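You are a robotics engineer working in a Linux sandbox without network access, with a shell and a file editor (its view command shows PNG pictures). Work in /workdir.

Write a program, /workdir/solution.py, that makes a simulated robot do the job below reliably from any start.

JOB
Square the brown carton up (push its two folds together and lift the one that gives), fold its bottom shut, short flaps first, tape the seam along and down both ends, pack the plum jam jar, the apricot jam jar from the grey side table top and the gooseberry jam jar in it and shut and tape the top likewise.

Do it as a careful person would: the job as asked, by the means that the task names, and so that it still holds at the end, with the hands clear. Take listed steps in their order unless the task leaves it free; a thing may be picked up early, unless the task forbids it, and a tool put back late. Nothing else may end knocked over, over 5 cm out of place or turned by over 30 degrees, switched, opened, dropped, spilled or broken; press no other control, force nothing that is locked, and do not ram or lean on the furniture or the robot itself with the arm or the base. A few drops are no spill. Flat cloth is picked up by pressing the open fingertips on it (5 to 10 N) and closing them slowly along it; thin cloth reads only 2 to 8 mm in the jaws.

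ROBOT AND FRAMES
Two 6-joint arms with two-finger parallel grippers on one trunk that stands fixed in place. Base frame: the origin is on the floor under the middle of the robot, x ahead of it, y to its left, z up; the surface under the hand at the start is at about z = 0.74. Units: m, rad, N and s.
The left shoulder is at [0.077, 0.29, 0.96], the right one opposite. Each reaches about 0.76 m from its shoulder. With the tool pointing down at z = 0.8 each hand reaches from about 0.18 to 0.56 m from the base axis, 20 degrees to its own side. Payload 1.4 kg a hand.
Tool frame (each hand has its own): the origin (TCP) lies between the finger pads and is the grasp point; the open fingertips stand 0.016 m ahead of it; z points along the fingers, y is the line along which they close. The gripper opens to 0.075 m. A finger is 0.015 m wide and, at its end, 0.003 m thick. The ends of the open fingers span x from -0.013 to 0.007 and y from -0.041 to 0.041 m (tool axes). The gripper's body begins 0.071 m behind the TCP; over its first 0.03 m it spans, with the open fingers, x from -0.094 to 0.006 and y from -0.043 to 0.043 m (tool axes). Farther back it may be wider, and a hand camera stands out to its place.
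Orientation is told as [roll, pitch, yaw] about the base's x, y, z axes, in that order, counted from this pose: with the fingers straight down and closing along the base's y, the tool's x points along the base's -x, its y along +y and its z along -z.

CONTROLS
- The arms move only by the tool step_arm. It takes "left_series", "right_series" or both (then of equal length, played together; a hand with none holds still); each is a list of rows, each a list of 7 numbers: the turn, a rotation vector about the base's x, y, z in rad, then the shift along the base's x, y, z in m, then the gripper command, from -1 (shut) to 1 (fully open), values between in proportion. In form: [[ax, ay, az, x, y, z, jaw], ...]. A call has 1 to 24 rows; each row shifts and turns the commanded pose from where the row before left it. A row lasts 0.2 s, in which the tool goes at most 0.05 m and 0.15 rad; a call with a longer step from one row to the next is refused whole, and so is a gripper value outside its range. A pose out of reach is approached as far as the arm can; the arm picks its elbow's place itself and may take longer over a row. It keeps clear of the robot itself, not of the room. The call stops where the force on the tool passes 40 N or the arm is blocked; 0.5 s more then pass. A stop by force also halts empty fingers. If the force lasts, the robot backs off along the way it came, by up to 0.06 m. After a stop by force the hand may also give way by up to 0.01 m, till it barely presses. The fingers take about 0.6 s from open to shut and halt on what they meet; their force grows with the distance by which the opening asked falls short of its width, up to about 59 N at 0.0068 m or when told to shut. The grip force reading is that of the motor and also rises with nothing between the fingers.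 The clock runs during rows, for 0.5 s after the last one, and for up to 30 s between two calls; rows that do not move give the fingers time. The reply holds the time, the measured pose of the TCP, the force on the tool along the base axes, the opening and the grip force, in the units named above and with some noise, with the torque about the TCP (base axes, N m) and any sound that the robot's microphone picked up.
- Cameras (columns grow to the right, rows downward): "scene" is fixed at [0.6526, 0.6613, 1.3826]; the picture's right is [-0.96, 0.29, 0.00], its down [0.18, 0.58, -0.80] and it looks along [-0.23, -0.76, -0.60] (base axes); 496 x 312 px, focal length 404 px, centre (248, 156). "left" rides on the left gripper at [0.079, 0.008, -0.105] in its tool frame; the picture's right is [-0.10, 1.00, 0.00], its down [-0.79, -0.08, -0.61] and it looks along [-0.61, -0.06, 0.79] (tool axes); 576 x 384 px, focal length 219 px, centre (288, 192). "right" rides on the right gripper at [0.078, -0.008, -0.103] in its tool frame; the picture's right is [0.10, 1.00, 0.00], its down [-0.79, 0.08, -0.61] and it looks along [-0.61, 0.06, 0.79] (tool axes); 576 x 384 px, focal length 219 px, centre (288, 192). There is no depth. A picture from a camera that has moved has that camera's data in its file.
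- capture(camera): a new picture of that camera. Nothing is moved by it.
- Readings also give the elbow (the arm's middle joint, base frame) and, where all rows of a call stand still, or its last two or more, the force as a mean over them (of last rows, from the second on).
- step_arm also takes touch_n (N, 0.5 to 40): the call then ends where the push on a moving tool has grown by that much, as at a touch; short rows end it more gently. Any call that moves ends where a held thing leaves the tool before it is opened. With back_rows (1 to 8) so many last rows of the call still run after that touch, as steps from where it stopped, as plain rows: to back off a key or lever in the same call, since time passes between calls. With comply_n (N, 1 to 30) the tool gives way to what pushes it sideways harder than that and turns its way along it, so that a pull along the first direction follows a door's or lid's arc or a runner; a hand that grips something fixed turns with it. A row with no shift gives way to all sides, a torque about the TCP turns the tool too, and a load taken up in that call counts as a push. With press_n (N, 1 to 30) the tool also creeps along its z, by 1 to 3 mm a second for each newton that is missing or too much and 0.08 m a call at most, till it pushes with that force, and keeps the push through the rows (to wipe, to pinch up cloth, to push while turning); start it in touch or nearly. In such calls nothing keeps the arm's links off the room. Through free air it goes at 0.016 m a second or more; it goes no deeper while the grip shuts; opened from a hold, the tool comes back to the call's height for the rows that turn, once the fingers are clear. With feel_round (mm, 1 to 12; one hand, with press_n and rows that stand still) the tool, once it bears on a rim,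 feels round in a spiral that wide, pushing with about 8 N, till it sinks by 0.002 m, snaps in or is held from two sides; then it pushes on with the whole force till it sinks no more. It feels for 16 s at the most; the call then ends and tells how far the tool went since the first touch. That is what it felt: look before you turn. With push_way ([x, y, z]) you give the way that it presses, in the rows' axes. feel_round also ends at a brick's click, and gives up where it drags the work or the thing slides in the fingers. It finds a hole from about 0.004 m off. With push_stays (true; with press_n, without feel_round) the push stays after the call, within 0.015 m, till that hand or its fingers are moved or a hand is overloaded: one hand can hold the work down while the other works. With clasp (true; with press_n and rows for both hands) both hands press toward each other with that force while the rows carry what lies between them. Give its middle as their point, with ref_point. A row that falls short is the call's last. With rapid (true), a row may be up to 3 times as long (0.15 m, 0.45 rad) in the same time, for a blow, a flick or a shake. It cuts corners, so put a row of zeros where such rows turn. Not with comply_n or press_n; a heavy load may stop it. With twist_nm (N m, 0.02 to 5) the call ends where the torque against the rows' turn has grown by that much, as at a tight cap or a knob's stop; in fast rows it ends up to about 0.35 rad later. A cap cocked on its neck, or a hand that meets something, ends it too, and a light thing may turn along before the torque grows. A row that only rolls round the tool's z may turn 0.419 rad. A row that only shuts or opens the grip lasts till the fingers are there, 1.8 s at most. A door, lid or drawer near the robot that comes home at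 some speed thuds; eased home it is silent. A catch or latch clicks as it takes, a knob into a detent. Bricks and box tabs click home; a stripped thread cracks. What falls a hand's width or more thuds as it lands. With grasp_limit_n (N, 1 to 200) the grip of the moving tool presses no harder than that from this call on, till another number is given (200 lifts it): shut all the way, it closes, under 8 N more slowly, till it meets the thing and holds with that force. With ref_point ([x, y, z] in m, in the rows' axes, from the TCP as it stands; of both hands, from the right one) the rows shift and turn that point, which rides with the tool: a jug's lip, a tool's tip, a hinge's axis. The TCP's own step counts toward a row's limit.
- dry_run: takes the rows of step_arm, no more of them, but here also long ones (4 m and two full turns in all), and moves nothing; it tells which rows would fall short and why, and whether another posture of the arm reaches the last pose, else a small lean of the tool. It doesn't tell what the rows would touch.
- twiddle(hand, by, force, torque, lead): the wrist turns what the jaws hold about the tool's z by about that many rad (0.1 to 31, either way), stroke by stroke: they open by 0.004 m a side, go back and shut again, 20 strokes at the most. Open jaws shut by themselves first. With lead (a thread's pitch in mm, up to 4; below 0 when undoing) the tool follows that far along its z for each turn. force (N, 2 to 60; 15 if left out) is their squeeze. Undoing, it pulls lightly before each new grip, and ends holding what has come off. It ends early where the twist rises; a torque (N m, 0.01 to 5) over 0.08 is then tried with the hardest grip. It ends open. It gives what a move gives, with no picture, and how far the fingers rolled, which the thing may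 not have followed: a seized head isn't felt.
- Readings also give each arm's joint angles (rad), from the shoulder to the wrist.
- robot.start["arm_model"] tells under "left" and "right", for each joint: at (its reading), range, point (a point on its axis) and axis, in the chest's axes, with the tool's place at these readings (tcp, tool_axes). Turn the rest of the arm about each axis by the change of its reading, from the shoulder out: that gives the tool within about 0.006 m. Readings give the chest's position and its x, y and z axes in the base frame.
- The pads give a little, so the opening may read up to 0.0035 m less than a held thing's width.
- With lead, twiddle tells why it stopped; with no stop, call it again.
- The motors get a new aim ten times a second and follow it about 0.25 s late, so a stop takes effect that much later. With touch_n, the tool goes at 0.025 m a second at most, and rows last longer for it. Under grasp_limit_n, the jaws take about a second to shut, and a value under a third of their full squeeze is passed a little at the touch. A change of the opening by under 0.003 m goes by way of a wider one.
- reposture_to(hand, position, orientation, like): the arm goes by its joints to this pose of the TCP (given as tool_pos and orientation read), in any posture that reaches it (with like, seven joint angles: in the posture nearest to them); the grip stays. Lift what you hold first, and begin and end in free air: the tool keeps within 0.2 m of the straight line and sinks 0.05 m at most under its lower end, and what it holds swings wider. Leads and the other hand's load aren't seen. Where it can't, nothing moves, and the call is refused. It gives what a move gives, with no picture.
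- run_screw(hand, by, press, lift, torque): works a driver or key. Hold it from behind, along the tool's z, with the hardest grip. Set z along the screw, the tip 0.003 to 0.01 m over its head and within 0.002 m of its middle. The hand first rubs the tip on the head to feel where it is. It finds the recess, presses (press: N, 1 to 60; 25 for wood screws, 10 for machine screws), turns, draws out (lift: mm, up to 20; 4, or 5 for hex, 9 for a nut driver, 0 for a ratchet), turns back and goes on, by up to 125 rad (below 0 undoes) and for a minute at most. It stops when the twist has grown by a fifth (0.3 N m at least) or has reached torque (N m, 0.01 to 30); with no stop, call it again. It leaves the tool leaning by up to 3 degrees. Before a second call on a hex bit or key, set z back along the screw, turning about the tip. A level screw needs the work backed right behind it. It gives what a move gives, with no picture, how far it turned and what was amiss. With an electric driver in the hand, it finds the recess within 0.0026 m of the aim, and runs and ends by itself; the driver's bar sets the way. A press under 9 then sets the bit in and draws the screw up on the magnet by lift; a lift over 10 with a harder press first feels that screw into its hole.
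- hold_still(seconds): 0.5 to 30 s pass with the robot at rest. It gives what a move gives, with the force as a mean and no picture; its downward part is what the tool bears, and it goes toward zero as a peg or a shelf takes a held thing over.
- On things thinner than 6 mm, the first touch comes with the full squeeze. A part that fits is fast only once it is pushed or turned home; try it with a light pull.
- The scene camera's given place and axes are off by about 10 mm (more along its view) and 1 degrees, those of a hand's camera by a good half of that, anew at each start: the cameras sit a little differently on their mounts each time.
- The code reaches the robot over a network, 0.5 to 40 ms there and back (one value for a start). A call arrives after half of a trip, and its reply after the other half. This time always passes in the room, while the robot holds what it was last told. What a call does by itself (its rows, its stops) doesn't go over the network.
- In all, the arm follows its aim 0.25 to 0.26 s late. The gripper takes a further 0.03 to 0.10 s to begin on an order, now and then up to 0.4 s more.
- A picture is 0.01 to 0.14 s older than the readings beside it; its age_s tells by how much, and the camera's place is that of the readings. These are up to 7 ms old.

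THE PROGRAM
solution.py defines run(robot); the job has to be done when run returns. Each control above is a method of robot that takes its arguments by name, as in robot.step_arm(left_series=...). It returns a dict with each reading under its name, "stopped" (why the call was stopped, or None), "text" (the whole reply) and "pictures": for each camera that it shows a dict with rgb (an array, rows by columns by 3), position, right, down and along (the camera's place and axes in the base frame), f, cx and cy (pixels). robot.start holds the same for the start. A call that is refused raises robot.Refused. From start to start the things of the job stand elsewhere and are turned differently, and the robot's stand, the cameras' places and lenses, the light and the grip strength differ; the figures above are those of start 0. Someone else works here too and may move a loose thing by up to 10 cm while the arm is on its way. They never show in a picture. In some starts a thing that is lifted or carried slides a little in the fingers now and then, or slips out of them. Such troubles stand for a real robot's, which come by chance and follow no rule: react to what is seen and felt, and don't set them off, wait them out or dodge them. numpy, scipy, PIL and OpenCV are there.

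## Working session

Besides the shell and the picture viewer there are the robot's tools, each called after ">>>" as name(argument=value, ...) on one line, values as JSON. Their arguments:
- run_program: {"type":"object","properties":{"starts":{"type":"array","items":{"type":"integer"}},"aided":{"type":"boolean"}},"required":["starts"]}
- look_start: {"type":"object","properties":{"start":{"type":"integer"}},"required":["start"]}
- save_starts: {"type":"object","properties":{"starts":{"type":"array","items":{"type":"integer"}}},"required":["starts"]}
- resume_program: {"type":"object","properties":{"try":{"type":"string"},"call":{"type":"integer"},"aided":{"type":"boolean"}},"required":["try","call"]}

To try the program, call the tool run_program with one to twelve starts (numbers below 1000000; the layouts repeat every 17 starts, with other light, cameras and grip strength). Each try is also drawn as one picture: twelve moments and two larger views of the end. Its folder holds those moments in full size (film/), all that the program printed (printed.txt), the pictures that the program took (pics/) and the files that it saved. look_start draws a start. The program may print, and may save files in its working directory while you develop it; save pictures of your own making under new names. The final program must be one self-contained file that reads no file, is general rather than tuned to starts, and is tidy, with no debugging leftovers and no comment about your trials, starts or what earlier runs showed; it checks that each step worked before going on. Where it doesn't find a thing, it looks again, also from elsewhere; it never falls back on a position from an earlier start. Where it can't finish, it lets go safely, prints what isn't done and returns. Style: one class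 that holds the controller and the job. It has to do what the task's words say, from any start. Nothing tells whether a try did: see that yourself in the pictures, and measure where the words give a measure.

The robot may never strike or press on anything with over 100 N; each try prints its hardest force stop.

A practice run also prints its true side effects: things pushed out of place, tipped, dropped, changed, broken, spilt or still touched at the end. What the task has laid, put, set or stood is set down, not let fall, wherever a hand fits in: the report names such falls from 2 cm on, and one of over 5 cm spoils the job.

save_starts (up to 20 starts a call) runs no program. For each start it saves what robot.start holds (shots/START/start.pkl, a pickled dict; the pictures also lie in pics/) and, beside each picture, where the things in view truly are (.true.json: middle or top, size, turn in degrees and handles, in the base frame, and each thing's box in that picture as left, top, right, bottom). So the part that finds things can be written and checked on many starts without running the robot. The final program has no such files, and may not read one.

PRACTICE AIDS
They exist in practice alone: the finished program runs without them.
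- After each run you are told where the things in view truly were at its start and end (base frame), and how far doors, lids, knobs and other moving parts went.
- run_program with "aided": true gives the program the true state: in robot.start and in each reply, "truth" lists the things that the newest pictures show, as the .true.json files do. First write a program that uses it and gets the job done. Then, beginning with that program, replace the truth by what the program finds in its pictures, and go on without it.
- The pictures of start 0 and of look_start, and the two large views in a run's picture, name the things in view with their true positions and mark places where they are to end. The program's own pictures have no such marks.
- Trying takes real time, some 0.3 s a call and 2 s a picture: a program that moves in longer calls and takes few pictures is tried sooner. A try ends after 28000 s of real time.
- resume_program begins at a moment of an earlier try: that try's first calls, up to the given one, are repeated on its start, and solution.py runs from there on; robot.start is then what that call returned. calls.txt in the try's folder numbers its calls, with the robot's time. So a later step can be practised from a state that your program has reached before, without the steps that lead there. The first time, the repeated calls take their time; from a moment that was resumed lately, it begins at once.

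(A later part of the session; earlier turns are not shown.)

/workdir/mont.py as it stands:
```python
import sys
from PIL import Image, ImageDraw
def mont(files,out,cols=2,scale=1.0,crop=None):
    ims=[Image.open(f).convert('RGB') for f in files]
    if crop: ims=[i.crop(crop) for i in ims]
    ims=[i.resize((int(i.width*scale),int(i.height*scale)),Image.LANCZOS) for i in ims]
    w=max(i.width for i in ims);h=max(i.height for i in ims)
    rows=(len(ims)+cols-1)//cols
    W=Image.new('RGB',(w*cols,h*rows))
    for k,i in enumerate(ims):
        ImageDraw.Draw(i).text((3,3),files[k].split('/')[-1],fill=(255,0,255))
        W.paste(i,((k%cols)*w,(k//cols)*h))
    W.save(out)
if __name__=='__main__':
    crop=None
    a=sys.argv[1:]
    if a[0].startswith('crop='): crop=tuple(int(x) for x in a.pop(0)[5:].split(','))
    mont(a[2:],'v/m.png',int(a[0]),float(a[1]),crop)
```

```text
truly, parts that move: brown carton back wall turns from 90 (shut) to 0 (open) degrees: 178 at the start, 45.8 to 178 on the way, 92.7 at the end; brown carton back bottom flap turns from 90 (shut) to 0 (open) degrees: 0 at the start, -4.7 to 90.4 on the way, 90 at the end; brown carton back top flap turns from 90 (shut) to 0 (open) degrees: 0 at the start, -2.5 to 90.3 on the way, 90.2 at the end; brown carton right bottom flap turns from 90 (shut) to 0 (open) degrees: -0 at the start, -0 to 151.6 on the way, 89.7 at the end; brown carton front bottom flap turns from 90 (shut) to 0 (open) degrees: 0 at the start, -0.1 to 90.4 on the way, 90 at the end; brown carton left wall turns from 90 (shut) to 0 (open) degrees: 2 at the start, 2 to 134.2 on the way, 87.3 at the end; brown carton front top flap turns from 90 (shut) to 0 (open) degrees: 0 at the start, -1.4 to 90.4 on the way, 90.2 at the end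; brown carton left bottom flap turns from 90 (shut) to 0 (open) degrees: 0 at the start, 0 to 152.6 on the way, 89.7 at the end
Done: the carton holds 3 jars and is taped at both ends.

start 38: the program ran to its end; ended at 1318 s after 731 calls; force stops 0; side effects: none; picture: runs/085_start38/film.png
truly, at the start (base frame, m): brown carton middle [0.37, -0.051, 0.742], turned -132.0 degrees; plum jam jar middle [0.696, 0.103, 0.771], turned -53.0 degrees; brown carton inside top [0.339, -0.023, 0.813], turned -132.0 degrees; apricot jam jar middle [0.555, -0.027, 0.771], turned -89.0 degrees; gooseberry jam jar middle [0.508, 0.048, 0.771], turned -93.0 degrees; brown carton back wall middle [0.276, -0.155, 0.751], turned to 178.0 degrees (shut 90.0, open 0.0); brown carton back top flap middle [0.338, -0.211, 0.751], turned to 0.0 degrees (shut 90.0, open 0.0); brown carton back bottom flap middle [0.214, -0.099, 0.751], turned to 0.0 degrees (shut 90.0, open 0.0); brown carton left wall middle [0.39, -0.029, 0.748], turned to 2.0 degrees (shut 90.0, open 0.0); brown carton front top flap middle [0.432, -0.107, 0.742], turned to 0.0 degrees (shut 90.0, open 0.0); brown carton front bottom flap middle [0.308, 0.005, 0.742], turned to 0.0 degrees (shut 90.0, open 0.0); brown carton left top flap middle [0.449, -0.083, 0.748], turned to 0.0 degrees (shut 90.0, open 0.0); brown carton left bottom flap middle [0.331, 0.025, 0.748], turned to 0.0 degrees (shut 90.0, open 0.0); carton leaflet middle [0.54, -0.363, 0.873], turned -136.0 degrees; red tape gun middle [0.198, -0.444, 0.769], turned -40.0 degrees; dish cloth middle [0.593, 0.565, 0.915], its own corners [[0.554, 0.57, 0.901], [0.554, 0.496, 0.903], [0.696, 0.521, 0.901], [0.562,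 0.691, 0.901]], 39% lying open
truly, at the end (base frame, m): brown carton middle [0.361, -0.115, 0.79], turned 135.0 degrees; red tape gun middle [0.21, -0.491, 0.769], turned -5.0 degrees; carton leaflet middle [0.54, -0.363, 0.873], turned -136.0 degrees; brown carton front top flap middle [0.386, -0.09, 0.838], turned to 90.3 degrees (shut 90.0, open 0.0); brown carton left top flap middle [0.455, -0.11, 0.832], turned to 93.8 degrees (shut 90.0, open 0.0); brown carton left wall middle [0.482, -0.133, 0.79], turned to 87.3 degrees (shut 90.0, open 0.0); brown carton back top flap middle [0.432, -0.034, 0.838], turned to 90.3 degrees (shut 90.0, open 0.0); brown carton right top flap middle [0.363, -0.014, 0.834], turned to 89.9 degrees (shut 90.0, open 0.0)
truly, parts that move: brown carton back wall turns from 90 (shut) to 0 (open) degrees: 178 at the start, 45 to 178 on the way, 92.7 at the end; brown carton back top flap turns from 90 (shut) to 0 (open) degrees: 0 at the start, -1.7 to 90.3 on the way, 90.3 at the end; brown carton back bottom flap turns from 90 (shut) to 0 (open) degrees: 0 at the start, -4.7 to 90.4 on the way, 90 at the end; brown carton left wall turns from 90 (shut) to 0 (open) degrees: 2 at the start, 2 to 135 on the way, 87.3 at the end; brown carton front top flap turns from 90 (shut) to 0 (open) degrees: 0 at the start, -1.5 to 90.4 on the way, 90.3 at the end; brown carton front bottom flap turns from 90 (shut) to 0 (open) degrees: 0 at the start, -0.1 to 90.5 on the way, 90 at the end; brown carton left top flap turns from 90 (shut) to 0 (open) degrees: 0 at the start, 0 to 155.6 on the way, 93.8 at the end; brown carton left bottom flap turns from 90 (shut) to 0 (open) degrees: 0 at the start, 0 to 153.9 on the way, 90.5 at the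 end
Done: the carton holds 3 jars and is taped at both ends.

start 41: the program ran to its end; ended at 1336 s after 737 calls; force stops 0; side effects: none; picture: runs/085_start41/film.png
truly, at the start (base frame, m): plum jam jar middle [0.462, -0.049, 0.771], turned 95.0 degrees; brown carton inside top [0.327, -0.129, 0.813], turned -135.0 degrees; apricot jam jar middle [0.545, 0.088, 0.771], turned -56.0 degrees; gooseberry jam jar middle [0.664, -0.063, 0.771], turned 29.0 degrees; brown carton back top flap middle [0.317, -0.317, 0.751], turned to 0.0 degrees (shut 90.0, open 0.0); brown carton front top flap middle [0.416, -0.218, 0.742], turned to 0.0 degrees (shut 90.0, open 0.0); brown carton back wall middle [0.258, -0.258, 0.751], turned to 178.0 degrees (shut 90.0, open 0.0); brown carton left top flap middle [0.435, -0.194, 0.748], turned to 0.0 degrees (shut 90.0, open 0.0); brown carton left wall middle [0.378, -0.138, 0.748], turned to 2.0 degrees (shut 90.0, open 0.0); brown carton left bottom flap middle [0.322, -0.081, 0.748], turned to 0.0 degrees (shut 90.0, open 0.0); carton leaflet middle [0.526, -0.427, 0.873], turned -135.0 degrees; brown carton front bottom flap middle [0.298, -0.1, 0.742], turned to 0.0 degrees (shut 90.0, open 0.0); brown carton back bottom flap middle [0.199, -0.199, 0.751], turned to 0.0 degrees (shut 90.0, open 0.0); red tape gun middle [0.166, -0.475, 0.769], turned -39.0 degrees
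truly, at the end (base frame, m): brown carton middle [0.372, -0.154, 0.79], turned 132.0 degrees; red tape gun middle [0.16, -0.521, 0.769], turned -14.0 degrees; carton leaflet middle [0.531, -0.429, 0.873], turned -134.0 degrees; brown carton front top flap middle [0.398, -0.13, 0.838], turned to 90.3 degrees (shut 90.0, open 0.0); brown carton left top flap middle [0.466, -0.154, 0.833], turned to 91.3 degrees (shut 90.0, open 0.0); light switch rocker middle [0.554, -0.554, 1.193], turned to 7.0 degrees (shut -7.0, open 7.0); brown carton left wall middle [0.491, -0.179, 0.79], turned to 87.2 degrees (shut 90.0, open 0.0); brown carton right top flap middle [0.379, -0.054, 0.834], turned to 89.9 degrees (shut 90.0, open 0.0); brown carton back top flap middle [0.447, -0.077, 0.838], turned to 90.3 degrees (shut 90.0, open 0.0)
truly, parts that move: brown carton back top flap turns from 90 (shut) to 0 (open) degrees: 0 at the start, -2.2 to 90.3 on the way, 90.3 at the end; brown carton front top flap turns from 90 (shut) to 0 (open) degrees: 0 at the start, -1 to 90.4 on the way, 90.3 at the end; brown carton back wall turns from 90 (shut) to 0 (open) degrees: 178 at the start, 45.8 to 178 on the way, 92.8 at the end; brown carton left top flap turns from 90 (shut) to 0 (open) degrees: 0 at the start, 0 to 152.3 on the way, 91.3 at the end; brown carton left wall turns from 90 (shut) to 0 (open) degrees: 2 at the start, 2 to 134.2 on the way, 87.2 at the end; brown carton left bottom flap turns from 90 (shut) to 0 (open) degrees: 0 at the start, 0 to 154.7 on the way, 90.1 at the end; brown carton front bottom flap turns from 90 (shut) to 0 (open) degrees: 0 at the start, -0.1 to 90.5 on the way, 90 at the end; brown carton back bottom flap turns from 90 (shut) to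 0 (open) degrees: 0 at the start, -5 to 90.4 on the way, 90 at the end
Done: the carton holds 3 jars and is taped at both ends.

start 42: the program ran to its end; ended at 1358 s after 758 calls; force stops 0; side effects: none; picture: runs/085_start42/film.png
truly, at the start (base frame, m): brown carton middle [0.428, -0.23, 0.742], turned -135.0 degrees; plum jam jar middle [0.544, -0.103, 0.771], turned -46.0 degrees; brown carton inside top [0.398, -0.2, 0.813], turned -135.0 degrees; apricot jam jar middle [0.622, -0.168, 0.771], turned 146.0 degrees; gooseberry jam jar middle [0.511, 0.038, 0.771], turned -129.0 degrees; brown carton back bottom flap middle [0.27, -0.269, 0.751], turned to 0.0 degrees (shut 90.0, open 0.0); brown carton back wall middle [0.329, -0.329, 0.751], turned to 178.0 degrees (shut 90.0, open 0.0); brown carton front bottom flap middle [0.369, -0.171, 0.742], turned to 0.0 degrees (shut 90.0, open 0.0); brown carton right bottom flap middle [0.251, -0.294, 0.744], turned to -0.0 degrees (shut 90.0, open 0.0); brown carton left bottom flap middle [0.393, -0.152, 0.748], turned to 0.0 degrees (shut 90.0, open 0.0); brown carton left wall middle [0.449, -0.209, 0.748], turned to 2.0 degrees (shut 90.0, open 0.0); brown carton back top flap middle [0.388, -0.388, 0.751], turned to 0.0 degrees (shut 90.0, open 0.0); brown carton front top flap middle [0.487, -0.289, 0.742], turned to 0.0 degrees (shut 90.0, open 0.0); brown carton left top flap middle [0.506, -0.265, 0.748], turned to 0.0 degrees (shut 90.0, open 0.0); red tape gun middle [0.237, -0.546, 0.769], turned -39.0 degrees; carton leaflet middle [0.597, -0.498, 0.873], turned -135.0 degrees
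truly, at the end (base frame, m): brown carton middle [0.394, -0.187, 0.79], turned 134.0 degrees; red tape gun middle [0.206, -0.585, 0.769], turned 2.0 degrees; brown carton front top flap middle [0.42, -0.163, 0.838], turned to 90.2 degrees (shut 90.0, open 0.0); brown carton left top flap middle [0.488, -0.184, 0.834], turned to 90.6 degrees (shut 90.0, open 0.0); carton leaflet middle [0.597, -0.498, 0.873], turned -135.0 degrees; brown carton right top flap middle [0.399, -0.086, 0.834], turned to 89.9 degrees (shut 90.0, open 0.0); brown carton back top flap middle [0.468, -0.108, 0.838], turned to 90.2 degrees (shut 90.0, open 0.0); brown carton right wall middle [0.374, -0.062, 0.79], turned to 87.2 degrees (shut 90.0, open 0.0); brown carton back wall middle [0.494, -0.084, 0.79], turned to 92.8 degrees (shut 90.0, open 0.0)
truly, parts that move: brown carton back bottom flap turns from 90 (shut) to 0 (open) degrees: 0 at the start, -1.5 to 90.3 on the way, 90 at the end; brown carton back wall turns from 90 (shut) to 0 (open) degrees: 178 at the start, 46.5 to 178 on the way, 92.8 at the end; brown carton front bottom flap turns from 90 (shut) to 0 (open) degrees: 0 at the start, -2.2 to 90.4 on the way, 90 at the end; brown carton right bottom flap turns from 90 (shut) to 0 (open) degrees: -0 at the start, -0 to 152.2 on the way, 89.7 at the end; brown carton left bottom flap turns from 90 (shut) to 0 (open) degrees: 0 at the start, 0 to 155.1 on the way, 89.7 at the end; brown carton left wall turns from 90 (shut) to 0 (open) degrees: 2 at the start, 2 to 133.5 on the way, 87.2 at the end; brown carton back top flap turns from 90 (shut) to 0 (open) degrees: 0 at the start, -3.2 to 90.3 on the way, 90.2 at the end; brown carton front top flap turns from 90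 (shut) to 0 (open) degrees: 0 at the start, -1.6 to 90.4 on the way, 90.2 at the end
Done: the carton holds 3 jars and is taped at both ends.
```

View /workdir/runs/085_start44/film.png

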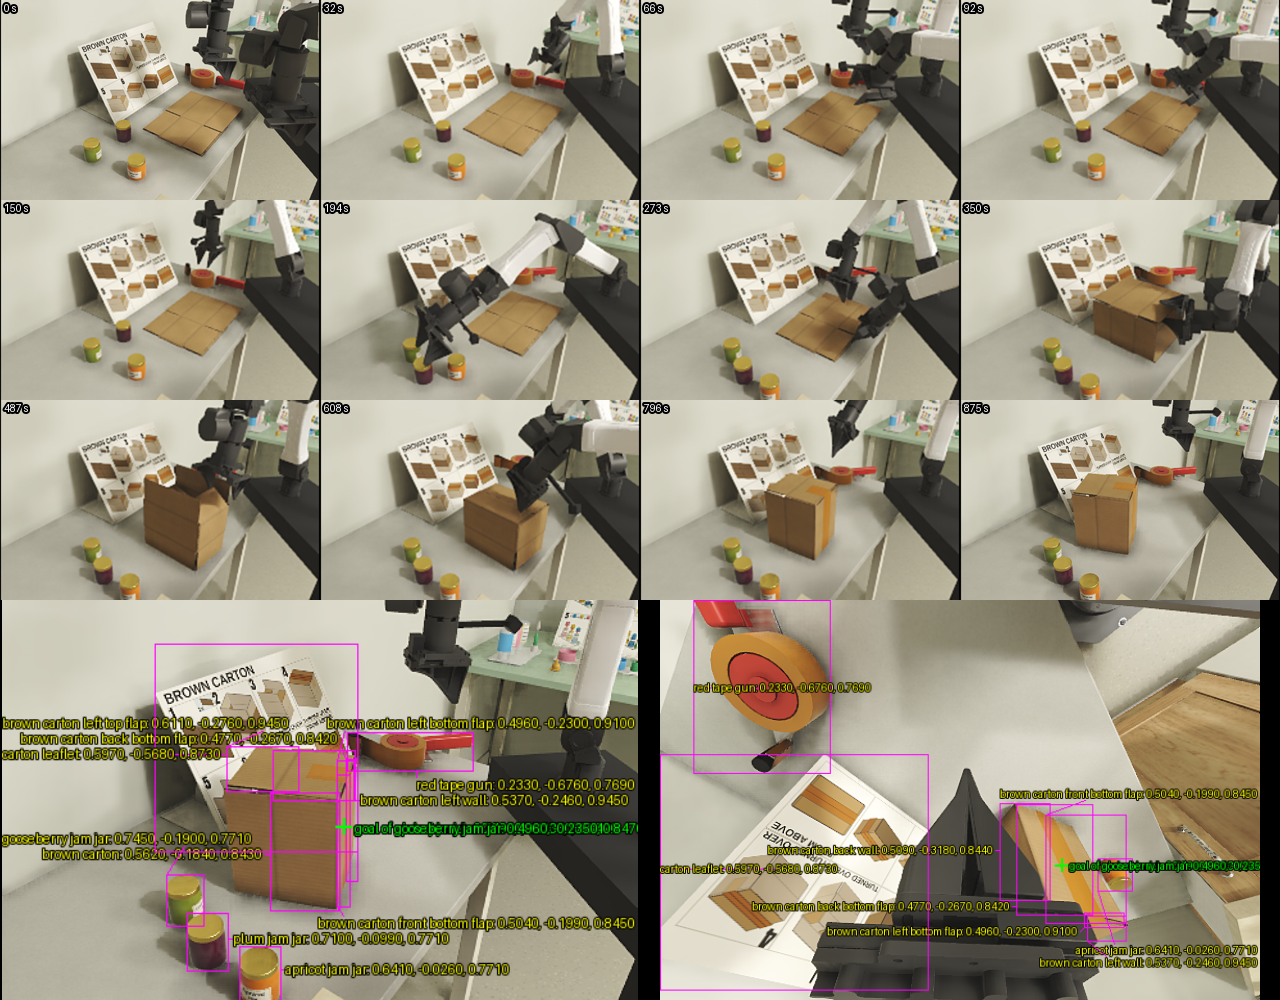

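```bash
cd /workdir; cat src/k_job.py; sed -n '/def middle/,$p' src/d_carton.py
```

```text
    # ------------------------------------------------------------ the job

    def nearer(self, point):
        return min(HANDS, key=lambda hand: np.linalg.norm(self.aimed(hand)[0] - point))

    def recover(self, hands=HANDS):
        """Get clear after a step that failed, and set down what is held. Both hands stop pushing at once."""
        for hand in hands:
            if self.held[hand] and self.held[hand]['name'] == 'carton':
                self.let_go(hand)
            self.aim[hand], self.trim[hand] = self.joints(hand), np.zeros(6)
        self.stay(3, pushes={hand: np.zeros(3) for hand in hands})
        for hand in hands:
            self.withdraw(hand)
        self.idle = {hand for hand in hands if not self.held[hand]}
        for hand in hands:
            if self.held[hand]:
                self.put_back(hand)

    def persist(self, step, look, tries=3, hands=HANDS):
        """Do a step. If it fails, get clear, look at how things are now and do it again."""
        for attempt in range(tries):
            try:
                if attempt:
                    self.recover(hands)
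                    look()
                return step()
            except Unfinished as trouble:
                if attempt == tries - 1:
                    raise
                print(f'Trying again: {trouble}.'); self.trouble(trouble)

    def stand_at_station(self, end, within=0.012):
        """Stand the carton with one end up where both hands can work on it."""
        for _ in range(5):
            upright = self.axes[2, 1] * (1 if end == 'top' else -1)
            askew = (bearing(self.axes[:, 0]) - self.station[1] + np.pi / 2) % np.pi - np.pi / 2
            if upright > 0.9 and np.linalg.norm((self.middle() - self.station[0])[:2]) < within and abs(askew) < 5 * within:
                return
            if upright < -0.9:
                self.turn_over()
            else:
                self.carry_carton(end, *self.station)
            self.refind_carton()
        raise Unfinished(f'the carton could not be stood {end} up')

    def shut_and_tape(self, end):
        """Fold the flaps of one end, short ones first, and tape the seam. Over the jars only one short flap can be folded deep."""
        folded = {hand: self.flaps.get(name, 0) > 0.45 for hand, name in self.upper_flaps()[1].items()}
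        if not any(folded.values()):
            self.stand_at_station(end, 0.025)
            self.fold_short()
            self.refind_carton(); self.ck('short')
            for hand in ('right',) if self.packed else ('right', 'left'):
                self.park('left')
                self.overfold(self.upper_flaps()[0][hand])
                self.refind_carton()
        self.persist(self.ready_gun, self.refind_gun); self.ck('overfolded')
        self.fold_long(self.upper_flaps()[0]['left'] if self.packed and not folded['left'] else None)
        self.refind_carton(('right', 'right')); self.ck('long')
        self.persist(self.take_gun, self.ready_gun, hands=('right',))
        self.tape_seam()
        self.put_back('right'); self.ck('laid')
        self.check_tape()
        self.flaps.update({(wall, end): np.pi / 2 for wall in WALLS})
        self.taped.add(end)

    def refind_for_packing(self, name):
        self.refind_carton()
        if name not in self.packed:
            self.refind_jar(name, self.nearer(self.jars[name]))

    def steps(self):
        """The job's steps: what each is called, the step itself, how to look before another try, and how many tries it has."""
        return [('finding the things', self.find_things, lambda: None, 3),
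                ('turning the tape gun to hand', self.ready_gun, self.refind_gun, 3),
                ('squaring the carton', self.square_up, self.refind_carton, 6),
                ('standing it bottom up', partial(self.stand_at_station, 'bottom'), self.refind_carton, 4),
                ('shutting and taping the bottom', partial(self.shut_and_tape, 'bottom'), self.refind_carton, 5),
                ('turning the carton over', partial(self.stand_at_station, 'top'), self.refind_carton, 4),
                *[(f'packing the {name} jam jar', partial(self.pack_jar, name), partial(self.refind_for_packing, name), 6)
                  for name in JARS],
                ('looking at the packed carton', self.refind_carton, lambda: None, 2),
                ('shutting and taping the top', partial(self.shut_and_tape, 'top'), self.refind_carton, 5)]

    def work(self):
        """Do the job. Where it can't be finished, let go safely and tell what is left."""
        steps = self.steps()
        try:
            while steps:
                self.persist(*steps[0][1:]); self.ck(steps[0][0])
                del steps[0]
            print(f'Done: the carton holds {len(self.packed)} jars and is taped at both ends.')
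        except Exception as trouble:
            print(f'Stopped: {trouble}. Not done: {", ".join(step[0] for step in steps)}.'); self.trouble(trouble)
        for finish in [self.recover] * bool(steps) + [partial(self.park, hand) for hand in HANDS]:
            try:
                finish()
            except (Unfinished, self.robot.Refused) as trouble:
                print(f'The hands may not be clear: {trouble}.')


def run(robot):
    CartonPacker(robot).work()
    def middle(self):
        return self.at(-SHORT / 2 * np.cos(self.opening), 0, CARD + SHORT / 2 * np.sin(self.opening))

    def panel(self, name):
        """Middle of a flap's crease (or of a wall), and the directions along, outward and to its inner face."""
        origin, axes = carton_panels(self.opening, self.flaps)[name][:2]
        return self.at(*origin), self.axes @ axes

    def corners(self):
        return self.origin + np.vstack(carton_pieces(self.opening, self.flaps)) @ self.axes.T

    def flap_grips(self, hand, name):
        """Poses at which the fingers can pinch a flap by its edge, and their costs."""
        crease, axes = self.panel(name)
        along, out, inner = axes.T
        askew, flip, aside = (a[:, None] for a in grid(np.arange(-0.9, 0.91, 0.1), (-1, 1), (-0.03, 0, 0.03)))
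        p, R = crease + 0.055 * out + aside * along, frame(np.tan(askew) * along - out, y=flip * inner)
        shape = hand_balls(hand, 0.056)
        free = (self.carton_distance(p[:, None] + shape[:, :3] @ np.swapaxes(R, 1, 2)) - shape[:, 3]).min(1) > 0.003
        return p[free], R[free], (0.5 * np.abs(askew) + 3 * np.abs(aside))[free, 0]

    def carry_carton(self, end, spot, direction):
        """Take the carton by a flap of one end and stand it with that end up, at a spot, its long side in a direction."""
        middle, corners = self.middle(), self.corners()
        out = self.axes[:, 1] * (1 if end == 'top' else -1)
        rise = np.arccos(np.clip(out[2], -1, 1)) * unit(np.cross(out, UP))
        risen = vec(0, 0.25, 0.5, 0.75, 1, 1, 1)[:, None]
        lift = vec(0, 0.012, 0.025, 0.03, 0.03, 0.02, 0) * (0 if self.packed else 1 if out[2] < 0.7 else 0.5)
        nearest = (direction - bearing(turn(rise) @ self.axes[:, 0]) + np.pi / 2) % np.pi - np.pi / 2
        holds = [(wall, 0.0) for wall in WALLS]
        if abs(out[2]) < 0.5:
            holds += product([max(WALLS, key=lambda wall: self.panel(wall)[0][2])], (0.15, 0.3, 0.45, 0.6))
        plans = []
        for yaw, moved in product((nearest, nearest - np.sign(nearest) * np.pi), (vec(0, 0, 0, 0.2, 0.6, 1, 1), vec(0, 0.1, 0.4, 0.7, 0.9, 1, 1))):
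            M = turn(moved[:, None] * yaw * UP) @ turn(risen * rise)
            swung = (corners - middle) @ np.swapaxes(M, 1, 2)
            centres = middle + moved[:, None] * (vec(*spot[:2], 0) - middle)
            centres[:, 2] = TABLE + lift - swung[..., 2].min(1)
            squeeze = min([0.015] + [distance(centres[1:, None] + swung[1:]).min() for distance in self.obstacles.values()])
            for hand, (wall, ahead) in product(HANDS, holds):
                p, R, cost = self.flap_grips(hand, (wall, end))
                places, turns = centres + spin(M, p[:, None] - middle), M @ R[:, None]
                ends = places[:, [0, -1]] - 0.042 * turns[:, [0, -1]][..., 2]
                backed = eased(hand, ends, turns[:, [0, -1]])
                backed[:, 0], turns[:, 0] = (turn(ahead * unit(rise)) @ a[:, 0] for a in (backed, turns))
                places = np.concatenate([ends[:, :1], places, ends[:, 1:]], 1)
                turns = np.concatenate([backed[:, :1], turns, backed[:, 1:]], 1)
                score, i = self.best(hand, places, turns, cost + 0.2 * abs(yaw) + 0.4 * (wall in WALLS[1::2])
                                     + 2 * ahead - 30 * squeeze, 0.05, ignore=['carton', 'arm'])
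                if i is not None:
                    plans.append((score, hand, list(zip(places[i], turns[i])), M[-1], centres[-1]))
        if not plans:
            raise Unfinished('no flap to carry the carton by is in reach')
        score, hand, path, M, centre = max(plans, key=lambda plan: plan[0]); print('carry',hand,'%.2f'%score)
        self.park(OTHER[hand])
        self.travel(hand, *path[0], jaw=0.5)
        self.confirm_carton(hand)
        self.go(**{hand: path[1:2]}, step=0.01)
        self.stay(6, jaws={hand: -1.0}); self.show(hand)
        if self.width(hand) < 0.0005:
            raise Slipped('the fingers missed the flap')
        self.take_up(hand, 'carton', 0.0, TIP, TIP, [])
        self.go(**{hand: path[2:-2]}, step=0.012, swing=0.06)
        self.go(**{hand: path[-2:-1]}, step=0.005)
        self.release(hand, 0.056)
        self.origin, self.axes = centre + M @ (self.origin - middle), M @ self.axes
        self.go(**{hand: path[-1:]}, step=0.01)

    def turn_over(self):
        """Lift the carton between two fingertips on its long sides, below and beside its centre of gravity,
        so that it swings most of the way round, and roll it down onto its bottom."""
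        top, way = self.seam()
        across, spot = np.cross(way, UP), vec(*top[:2], TABLE)
        stages = np.array([(0.04, 0.046, 0.018, 0), (0.04, 0.046, 0, 0), (0.065, 0.217, 0, 0.5), (0.065, 0.186, 0, 0.5),
                           (0.015, 0.181, 0, 0.75), (-0.04, 0.155, 0, 1), (-0.045, 0.122, 0, 1), (-0.045, 0.122, 0.022, 1)])
        pivots = spot + stages[:, :1] * way + stages[:, 1:2] * UP
        paths, other, toward = {}, None, {'left': -across, 'right': across}
        for hand in HANDS:
            R = leaning(*grid(np.arange(-np.pi, np.pi, 0.15), np.arange(0.5, 1.5, 0.1), np.arange(-np.pi, np.pi, np.pi / 6)))
            shape = hand_balls(hand, 0)
            R = R[(((shape[:, :3] - TIP) @ np.swapaxes(R, 1, 2)) @ toward[hand] + shape[:, 3]).max(1) < -0.004]
            k, rolled = grid(np.arange(len(R)), (0, -0.3, 0.3, -0.6, 0.6))
            R = turn(rolled[:, None, None] * stages[:, 3:] * across) @ R[k, None]
            off = SHORT / 2 + CARD + 0.008 * np.abs(R[..., 0] @ across) + stages[:, 2]
            p = pivots - off[..., None] * toward[hand] - R @ TIP
            cost = np.abs(R[:, 0, :, 2] @ toward[hand] - 0.75) + 2 * np.abs(np.abs(R[:, 0, :, 0] @ across) - 0.3) + np.abs(rolled)
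            i = self.choose('a long wall', hand, p, R, cost, ignore=['carton'] + ['arm'] * (other is None), other=other)
            paths[hand], other = list(zip(p[i], R[i])), self.posture(hand, p[i], R[i]); print('tip',hand,rolled[i],f(R[i,0,:,2]@np.column_stack([way,across,UP]),2),f(R[i,0,:,1]@np.column_stack([way,across,UP]),2))
        for hand in HANDS:
            self.travel(hand, *paths[hand][0], jaw=-1.0)
        self.confirm_carton('right')
        self.go(**{h: paths[h][1:2] for h in HANDS}, step=0.006)
        self.settle(*HANDS, within=0.003, tries=2)
        self.stay(4, pushes={h: 5.2 * toward[h] for h in HANDS}); self.show(*HANDS)
        self.go(**{h: paths[h][2:3] for h in HANDS}, step=0.008, rest=5); self.show(*HANDS); self.spy('left')
        if sum(-self.lag(h) @ toward[h] for h in HANDS) > 0.026:
            raise Slipped('the carton slipped from between the fingertips')
        self.go(**{h: paths[h][3:-1] for h in HANDS}, step=0.006, rest=1); self.show(*HANDS); self.spy('left')
        self.stay(2, pushes={h: np.zeros(3) for h in HANDS})
        self.go(**{h: paths[h][-1:] for h in HANDS}, step=0.008)
        M = turn(np.pi * across)
        self.origin, self.axes = spot + M @ (self.origin - top), M @ self.axes
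```

```bash
cd /workdir; ls runs/085_start44/pics | grep png | sort -n | tail -32 | tr '\n' ' '; echo; tail -75 runs/085_start44/calls.txt | awk '{printf "%s:%s:%s  ",$1,$2,substr($4,1,4)}'; echo; ls runs/085_start49/pics | grep png | sort -n | sed -n 40,200p | tr '\n' ' '
```

```text
215_left.png 218_right.png 225_right.png 239_left.png 242_right.png 246_left.png 269_left.png 272_right.png 294_left.png 297_right.png 317_left.png 320_right.png 323_right.png 328_right.png 361_right.png 364_right.png 368_right.png 375_right.png 381_right.png 420_left.png 424_right.png 430_right.png 440_left.png 443_right.png 448_right.png 460_left.png 463_right.png 469_right.png 477_left.png 480_right.png 484_right.png 494_left.png 
378:712.8:capt  379:714.6:step  380:719.0:step  381:720.4:step  382:723.3:step  383:724.1:step  384:724.1:capt  385:725.5:step  386:726.9:step  387:732.2:step  388:733.4:step  389:734.5:step  390:736.8:step  391:739.4:step  392:743.2:step  393:743.9:step  394:743.9:capt  395:748.1:step  396:748.8:step  397:748.9:capt  398:752.5:step  399:757.2:step  400:758.0:step  401:758.0:capt  402:759.4:step  403:760.7:step  404:766.1:step  405:767.2:step  406:772.6:step  407:774.9:step  408:775.9:step  409:777.0:step  410:782.9:step  411:783.8:step  412:784.6:step  413:784.6:capt  414:788.0:step  415:788.7:step  416:788.7:capt  417:795.9:step  418:801.9:step  419:804.4:step  420:805.1:step  421:805.2:capt  422:806.8:step  423:808.9:step  424:810.0:step  425:811.8:step  426:814.1:step  427:818.9:step  428:819.7:step  429:819.7:capt  430:824.4:step  431:825.1:step  432:825.1:capt  433:830.7:step  434:836.6:step  435:837.3:step  436:837.3:capt  437:838.9:step  438:841.1:step  439:842.2:step  440:844.0:step  441:846.1:step  442:851.5:step  443:853.2:step  444:854.0:step  445:854.0:capt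  446:858.5:step  447:859.6:step  448:862.2:step  449:864.8:step  450:870.1:step  451:871.9:step  452:875.2:step  
148_left.png 152_left.png 155_left.png 158_left.png 161_left.png 165_scene.png 168_right.png 173_right.png 176_right.png 179_right.png 180_scene.png 183_right.png 186_right.png 190_scene.png 194_right.png 197_right.png 200_right.png 204_right.png 208_right.png 211_right.png 215_right.png 218_right.png 225_left.png 229_left.png 232_left.png 235_left.png 239_left.png 242_left.png 245_left.png 248_left.png 252_scene.png 255_right.png 258_right.png 261_left.png 266_left.png 269_left.png 274_right.png 281_right.png 290_right.png 294_right.png 304_right.png 308_right.png 320_right.png 324_right.png 340_right.png 344_left.png 356_left.png 361_right.png 370_left.png 373_right.png 376_right.png 387_left.png 426_left.png 429_right.png 434_left.png 446_left.png 449_right.png 453_left.png 476_left.png 479_right.png 497_left.png 500_right.png 520_left.png 523_right.png 526_right.png 530_right.png 561_right.png 565_right.png 568_right.png 574_right.png 577_right.png 587_left.png 590_right.png 593_right.png 597_right.png 637_right.png 640_right.png 643_right.png 649_right.png 652_right.png 661_left.png 665_right.png 668_right.png 672_right.png 712_right.png 716_right.png 719_right.png 725_right.png 728_right.png 737_left.png 740_right.png 743_right.png 747_right.png 788_right.png 792_right.png 795_right.png 802_right.png 805_right.png 816_left.png 819_right.png 822_right.png 827_right.png 866_right.png 869_right.png 873_right.png 879_right.png 882_right.png 
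```

View /workdir/runs/085_start49/film.png

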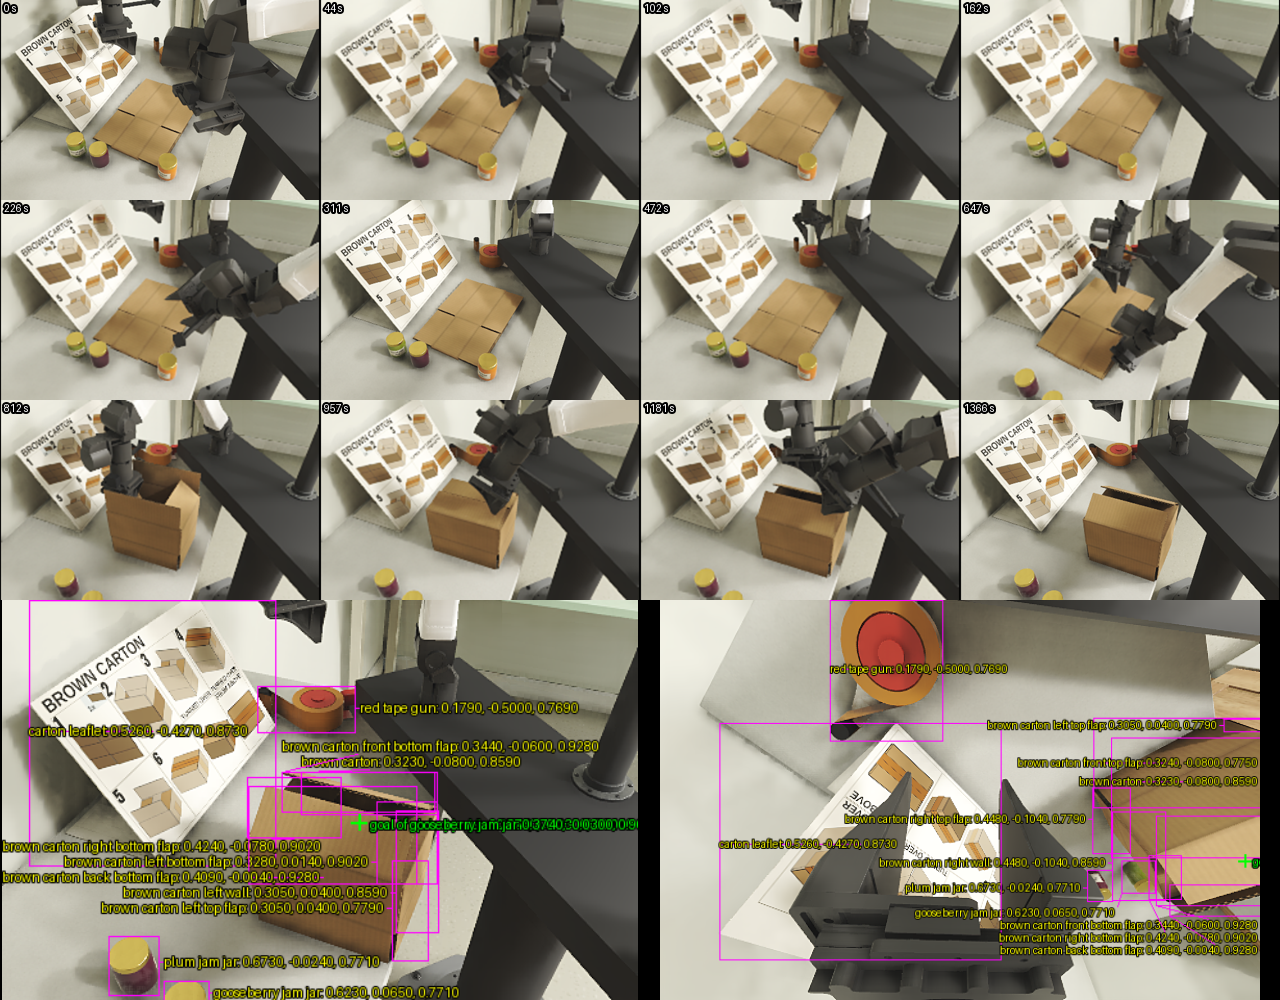

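```bash
cd /workdir; ls runs/085_start49/pics | grep png | sort -n | sed -n 1,40p | tr '\n' ' '; P=runs/085_start49/pics; python mont.py 4 0.66 $P/168_right.png $P/173_right.png $P/176_right.png $P/179_right.png $P/183_right.png $P/186_right.png $P/194_right.png $P/274_right.png $P/281_right.png $P/290_right.png $P/294_right.png $P/523_right.png $P/526_right.png $P/568_right.png $P/574_right.png $P/577_right.png; cat src/ca_sight.py
```

```text
000_left.png 000_right.png 000_scene.png 005_right.png 009_right.png 012_right.png 017_right.png 021_right.png 024_right.png 028_right.png 032_right.png 040_left.png 044_left.png 047_left.png 051_left.png 056_left.png 060_left.png 063_left.png 067_left.png 071_scene.png 075_right.png 078_right.png 083_right.png 086_right.png 087_scene.png 092_right.png 095_right.png 100_scene.png 104_right.png 108_right.png 112_right.png 116_right.png 120_right.png 125_right.png 128_right.png 131_right.png 138_left.png 142_left.png 145_left.png 148_left.png 
    # ------------------------------------------------------------ finding things

    def spot_flat(self, views):
        """Search the table for the flat carton, a tan sheet with something else all round. Tells whether it showed."""
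        x, y, angle = grid(np.arange(0.1, 0.75, 0.02), np.arange(-0.55, 0.55, 0.02), np.arange(0, 2.8, 0.14))
        middles, axes = np.column_stack([x, y, TABLE + 0 * x]), turn(angle[:, None] * UP) * (1, -1, 1)
        sheet = np.transpose(grid(np.linspace(-0.155, 0.155, 6), np.linspace(-0.103, 0.103, 4), [0.01]))
        beside = np.vstack([np.transpose(grid(np.linspace(-0.15, 0.15, 4), (-0.135, 0.135), [0.0])),
                            np.transpose(grid((-0.187, 0.187), np.linspace(-0.1, 0.1, 3), [0.0]))])
        inner, outer = (sum(votes(v, 'card', middles[:, None] + marks @ np.swapaxes(axes, 1, 2)) for v in views) for marks in (sheet, beside))
        i = np.argmax(inner - 0.7 * outer)
        self.origin, self.axes, self.opening = middles[i] + 0.07 * axes[i, :, 0], axes[i], FLAT; print('spot flat %.2f %.2f'%(inner[i],outer[i]))
        return inner[i] > 0.4 and outer[i] < 0 and self.fit_carton(views) > 0.85

    def spot_leaflet(self, views):
        """Search behind the flat carton for the leaflet, by its drawings. Tells whether it showed."""
        def match(feet, angles):
            axes = np.swapaxes(turn(angles[..., None] * UP), -1, -2)
            return sum(votes(v, 'card', feet[..., None, :] + DRAWINGS @ axes)
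                       - 0.7 * votes(v, 'card', feet[..., None, :] + PAPER @ axes) for v in views)

        along, behind, angle = grid(np.arange(-0.35, 0.25, 0.015), np.arange(0.08, 0.36, 0.015), np.arange(-0.6, 0.61, 0.08))
        feet, angle = self.origin + np.column_stack([along, behind, 0 * along]) @ self.axes.T, angle + bearing(-self.axes[:, 0])
        i = match(feet, angle).argmax()
        score, x = climb(lambda x: match(feet[i] + np.r_[x[:2], 0], angle[i] + x[2]), vec(0.01, 0.01, 0.05), self.random, 0.1)
        self.note_leaflet(feet[i] + np.r_[x[:2], 0], turn((angle[i] + x[2]) * UP)); print('spot leaflet %.2f'%score)
        return score > 0.7

    def spot_edge(self, views):
        """Find the table's near edge: the line before the leaflet at which the pale top ends in most views."""
        foot, axes = self.leaflet
        depth, slope = grid(np.arange(0.26, 0.46, 0.002), np.arange(-0.1, 0.101, 0.01))
        x, score = np.linspace(-0.45, 0.3, 50), 0
        lines = foot + x[:, None] * axes[:, 0] + (slope[:, None] * x - depth[:, None])[..., None] * axes[:, 1]
        for view in views:
            pixels = np.array([project(view, lines + side * axes[:, 1]) for side in (0.003, -0.003)])
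            grey, strength = sample(view['grey'], pixels) + 1, sample(view['strength'], pixels)
            plain = in_sight(view, pixels).all(0) & (grey[0] > 80) & (grey[1] > 55) & (strength[0] < 0.16)
            score += (plain * np.minimum(np.abs(np.log(grey[0] / grey[1])) + strength[1] - strength[0], 0.2)).mean(1)
        i = score.argmax(); print('edge %.3f %.2f %.2f'%(depth[i],slope[i],score[i]))
        A = turn(slope[i] * UP) @ axes
        self.note_edge(foot - depth[i] * axes[:, 1] - 0.39 * A[:, 0], A)

    def find_counter(self):
        """Find the counter's face: of the lines along it that show from all sides, the nearest."""
        corner, axes = self.edge
        top = corner + (COUNTER - TABLE) * UP
        back, slope = grid(np.arange(0, 0.14, 0.002), np.arange(-0.06, 0.061, 0.015))
        y, views, scores = np.linspace(-0.05, -0.25, 40), [], []
        lines = top + (slope[:, None] * y - back[:, None])[..., None] * axes[:, 0] + y[:, None] * axes[:, 1]
        for _ in range(3):
            views.append(self.look_at('left', disc(top + axes @ vec(-0.06, -0.12, 0), 0.1, 8), views))
            pixels = np.array([project(views[-1], lines + side * axes[:, 0]) for side in (-0.003, 0.003)])
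            grey, strength = sample(views[-1]['grey'], pixels) + 1, sample(views[-1]['strength'], pixels)
            plain = in_sight(views[-1], pixels).all(0) & (grey[0] > 80)
            scores.append((plain * np.minimum(np.abs(np.log(grey[0] / grey[1])) + np.abs(strength[1] - strength[0]), 0.2)).mean(1))
        score = np.median(scores, 0); print('counter',f(np.max(scores,1),2),'%.2f'%score.max(),back[score.argmax()])
        if score.max() > 0.08:
            self.note_edge(corner - back[score > 0.8 * score.max()].min() * axes[:, 0], axes)

    def spot_gun(self, views):
        """Search the table for the tape gun, by its red hub and handle. Tells whether it showed."""
        x, y = grid(np.arange(-0.1, 0.8, 0.008), np.arange(-0.8, 0.8, 0.008))
        hubs = np.column_stack([x, y, GUN_LEVEL + 0.025 + 0 * x])
        hubs = hubs[np.abs(((hubs - self.leaflet[0]) @ self.leaflet[1])[:, 1] + 0.12) < 0.27]
        red = sum(votes(v, 'red', hubs[:, None] + disc(0, 0.024, 8)) for v in views)
        orange = sum(votes(v, 'apricot', hubs[:, None] + disc(0, 0.046, 8)) for v in views)
        hub = hubs[np.minimum(red, 2 * orange).argmax()]
        axes = turn(np.arange(0, 2 * np.pi, 0.08)[:, None] * UP)
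        middles = hub - axes @ ROLL - 0.025 * UP
        handles = middles[:, None] + np.linspace((-0.14, -0.018, 0.012), (-0.035, -0.018, 0.012), 8) @ np.swapaxes(axes, 1, 2)
        i = sum(np.maximum(votes(v, 'red', handles), 0) for v in views).argmax()

        def placed(x):
            A = turn(x[2] * UP) @ axes[i]
            return hub + np.r_[x[:2], -0.025] - A @ ROLL, A

        def parts(x):
            middle, A = placed(x)
            return [middle + part @ A.T for part in RED_PARTS]

        x = climb(lambda x: covered(views, 'red', parts(x)), vec(0.006, 0.006, 0.06), self.random)[1]
        sure = [agreement(views, 'red', [part]) for part in parts(x)]; self.sure=sure
        if sure[0] > 0.75:
            self.note_gun(*placed(x))
        return min(sure) > 0.75

    def spot_sag(self):
        """How far the gripped gun seems to hang nose down, by the outline of its hub."""
        view, (p, R) = self.look('right'), self.pose('right')
        red = np.sign(28 - view['hue']) * (view['strength'] > 0.3) - (view['strength'] <= 0.3)

        def score(x):
            hub = gun_in_hand(RED_PARTS[0], x[0]) + (x[1] - 0.04 * x[0], x[2], 0)
            return red[outline(view, [p + hub @ R.T]) > 0].sum()

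        return climb(score, vec(0.06, 0.004, 0.004), self.random, 0.02)[1][0]

    def spot_jar(self, name, views):
        """Search the table for a standing jar: a yellow lid over jam of its colour. Tells whether it showed."""
        x, y = grid(*[np.arange(-0.8, 0.8, 0.007)] * 2)
        feet = self.leaflet[0] + np.column_stack([x, y, 0 * x])[np.abs(y + 0.12) < 0.27] @ self.leaflet[1].T
        for other in set(self.jars) - {name}:
            feet = feet[np.linalg.norm(feet - self.jars[other], axis=1) > 0.035]
        lid = sum(votes(v, 'lid', feet[:, None] + disc((JAR_HEIGHT - 0.002) * UP, 0.017, 8)) for v in views)
        feet, lid = feet[lid > 0.4], lid[lid > 0.4]
        jam = np.array([agreement(views, name, [np.vstack([disc(foot + z * UP, JAR_RADIUS, 8) for z in (0, 0.05)])]) for foot in feet])
        jam = np.minimum(jam, 0.3) + 0.12 * (np.linalg.norm(feet - self.jars.get(name, 0), axis=1) < 0.025)
        if max(jam, default=0) < 0.1:
            return False
        foot = feet[np.argmax(lid * jam)]; self.sure=(lid[np.argmax(lid*jam)],max(jam))
        shape = np.vstack([disc(z * UP, LID_RADIUS, 24) for z in (JAR_HEIGHT - LID_HEIGHT, JAR_HEIGHT)])
        glancing = [v for v in views if unit(v['place'] - foot - JAR_HEIGHT * UP)[2] < 0.35]

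        def score(by):
            return covered(views, 'lid', [foot + by + shape]) - covered(glancing, 'lid', [foot + by + shape[24:]]) - 2e6 * by[2] ** 2

        by = climb(score, vec(0.006, 0.006, 0.003), self.random)[1]
        if agreement(views, 'lid', [foot + by + shape]) < 0.6:
            return False
        self.note_jar(name, foot + by)
        return True

    def unmasked(self, view):
        """The view without the word of the pixels that may show the counter, whose wood has the card's colour."""
        if self.edge is None:
            return view
        corner, axes = self.edge
        image, place = evidence(view, 'card'), (view['place'] - corner) @ axes
        way = rays(view, np.dstack(np.meshgrid(*map(np.arange, image.shape[::-1])))) @ axes
        hit = place + way * (-place[0] / np.minimum(way[..., :1], -1e-6))
        image[(hit[..., 1] < 0.02) & (np.abs(hit[..., 2] + 0.3) < 0.47) & (way[..., 0] < 0)] = 0
        return view

    def fit_carton(self, views):
        """Fit the carton's place, its squareness and, if it stands, its upper flaps to views. Returns how well they agree."""
        middle, axes, opening, flaps = self.middle(), self.axes, self.opening, dict(self.flaps)
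        end = 'top' if axes[2, 1] > 0 else 'bottom'
        free = [(wall, end) for wall in WALLS if abs(axes[2, 1]) > 0.7 and end not in self.taped]

        def pieces(x):
            self.opening = opening + x[3] if min(opening, opening + x[3]) > 0.12 else FLAT
            self.flaps.update({name: min(flaps.get(name, 0.0) + change, np.pi / 2) for name, change in zip(free, x[4:])})
            self.axes, self.origin = turn(x[2] * UP) @ axes, np.zeros(3)
            corners = self.corners()
            self.origin = np.r_[(middle - self.middle())[:2] + x[:2], TABLE - corners[:, 2].min()]
            return (self.origin + corners).reshape(-1, 8, 3)

        def score(x):
            seen = covered(views, 'card', pieces(x))
            return seen - 800 * np.abs(x[4:]).sum() - 1000 * self.square * np.log1p(((self.opening - SQUARE) / 0.03) ** 2)

        x, steps = np.zeros(4 + len(free)), vec(0.012, 0.012, 0.08, 0.08, *[0.2] * len(free))
        x[:4] = climb(lambda pose: score(np.r_[pose, x[4:]]), steps[:4], self.random, 0.15)[1]
        for k, name in enumerate(free, 4):
            x = max([x] + [np.r_[x[:k], a - flaps.get(name, 0.0), x[k + 1:]] for a in np.arange(-0.35, 1.6, 0.12)], key=score)
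        x = x + climb(lambda more: score(x + more), 0.4 * steps, self.random, 0.06)[1]
        return agreement(views, 'card', pieces(x))

    def spot_carton(self, views):
        """Find the carton near where it should be, else lying in any way within a hand's length. Tells whether it showed."""
        origin, axes, opening, flaps, middle = self.origin, self.axes, self.opening, dict(self.flaps), self.middle()
        sure = self.fit_carton(views); print('     fit %.3f'%sure)
        if sure > 0.92:
            return True
        faces = [axes[:, 1], -axes[:, 1]] + [self.panel(wall)[1][:, 2] for wall in WALLS]
        ways = [(face, opening) for face in faces] if self.square else [(UP, a) for a in (FLAT, 0.4, 0.9, 1.5)]
        x, y, angle = grid(*[np.arange(-0.12, 0.121, 0.03)] * 2, np.arange(-1.5, 1.6, 0.3) if self.square else (-0.5, -0.25, 0, 0.25, 0.5))
        shifts, turns, fits = np.column_stack([x, y, 0 * x]) + middle, turn(angle[:, None] * UP), []
        for up, self.opening in ways:
            self.flaps, self.origin = dict(flaps), np.zeros(3)
            self.axes = turn(np.arccos(np.clip(up[2], -1, 1)) * unit(np.cross(up + 1e-6 * axes[:, 0], UP))) @ axes
            corners = self.corners() - self.middle()
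            shifts[:, 2] = TABLE - corners[:, 2].min()
            hull = corners[ConvexHull(corners).vertices]
            i = np.argmax([covered(views, 'card', [shift + hull @ M.T]) for shift, M in zip(shifts, turns)])
            self.origin, self.axes = shifts[i] - turns[i] @ self.middle(), turns[i] @ self.axes
            sure = self.fit_carton(views)
            fits.append((covered(views, 'card', self.corners().reshape(-1, 8, 3)) * (sure > 0.92), self.origin, self.axes, self.opening, self.flaps)); print('     class',f(up),'%.2f %.3f %d'%(self.opening,sure,fits[-1][0]))
        score, *state = max(fits, key=lambda fit: fit[0])
        self.origin, self.axes, self.opening, self.flaps = state if score > 0 else (origin, axes, opening, flaps)
        return score > 0

    def seek(self, what, spot, marks, hands):
        """Look for a thing where it should be; failing that, from other places and with the scene camera."""
        views = []
        for hand in hands * (6 // len(hands)):
            if len(views) == 4:
                spot([self.look('scene')])
            wider = 0.06 * disc(0, 1, 4)[:, None] * (len(views) >= 2)
            views.append(self.look_at(hand, np.vstack(marks() + wider), views[-3:]))
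            if len(views) >= len(hands) and spot(views[-2:]):
                return
        raise Unfinished(f'{what} is not to be seen')

    def refind_carton(self, hands=HANDS):
        self.seek('the carton', self.spot_carton, lambda: self.corners()[::5], hands)

    def refind_gun(self):
        self.seek('the tape gun', self.spot_gun, lambda: self.gun[0] + GUN_BALLS[:, :3] @ self.gun[1].T, ('right',))

    def refind_jar(self, name, hand):
        """Look for a jar, first from where the hand is. Returns how far it is from where it was."""
        was = self.jars.get(name, self.leaflet[0] + self.leaflet[1] @ vec(-0.35, -0.18, 0))
        if not self.spot_jar(name, [self.look(hand)]):
            self.seek(f'the {name} jar', lambda views: self.spot_jar(name, views),
                      lambda: disc(self.jars.get(name, was) + 0.03 * UP, 0.08, 6), (hand, OTHER[hand]))
        return np.linalg.norm((self.jars[name] - was)[:2])

    def confirm(self, what, hand, colour, pieces, strays):
        """Make sure, just before the touch, that a thing has not been moved."""
        view = self.look(hand)
        values = evidence(view, colour)[outline(view, pieces) > 0]; print('     confirm',what,hand,len(values),'%.2f'%(np.sum(values<-0.5)/(np.sum(np.abs(values)>0.5)+200)))
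        if np.sum(values < -0.5) > strays * (np.sum(np.abs(values) > 0.5) + 200):
            raise Slipped(f'{what} is not where it was')

    def confirm_carton(self, hand):
        self.confirm('the carton', hand, 'card', self.corners().reshape(-1, 8, 3), 0.2)

    def confirm_gun(self, hand):
        self.confirm('the tape gun', hand, 'red', [self.gun[0] + part @ self.gun[1].T for part in RED_PARTS], 0.4)

    def find_things(self):
        """Find the carton and the leaflet roughly, calibrate the arms on the carton, then find all things well."""
        self.origin, self.obstacles = None, {'unseen': lambda P: P[..., 2] - TABLE - 0.18}
        views = [coloured(self.raw_view(self.robot.start, 'scene'))] if self.reply is self.robot.start else [self.look('scene')]
        for hand, side in product(HANDS * 2, (-0.2, 0.2)):
            if any(self.spot_flat([v]) for v in views[::-1]) and any(self.spot_leaflet([v]) for v in views[::-1]):
                break
            self.origin = None
            self.park(OTHER[hand])
            views += [self.look_at(hand, disc(vec(0.45, side, TABLE), 0.2, 8), views), self.look('scene')]
        else:
            self.origin = None
            raise Unfinished('the carton and its leaflet are not to be seen')
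        self.obstacles['unseen'] = lambda P: np.minimum(P[..., 2] - TABLE - 0.065, self.obstacles['leaflet'](P) - 0.02)
        self.park('left')
        close = []
        for hand in ('right', 'left'):
            close += self.survey(hand, 8)
            self.park(hand)
        agreeing = np.reshape(self.calibrate(close), (2, -1)); print('calib',f(agreeing[0]),f(agreeing[1]))
        if np.sort(agreeing)[:, 2].min() < 40:
            raise Unfinished('the views of the flat carton do not agree')
        close = [self.placed(view, self.errors[view['name']]) for view in close]
        self.spot_leaflet(close)
        self.spot_edge(close)
        views = [views[0], self.look('scene')]
        if not any(self.spot_gun(some) for some in (close, views)) and self.gun is None:
            self.note_gun(self.leaflet[0] + self.leaflet[1] @ vec(0.33, -0.15, GUN_LEVEL - TABLE), self.leaflet[1])
        for name in JARS:
            if not any(self.spot_jar(name, some) for some in (close, views)):
                self.refind_jar(name, 'left')
        self.refind_gun()
        self.find_counter()
        self.park('left')
        del self.obstacles['unseen']
        self.note_strip()
        self.plan_station()
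```

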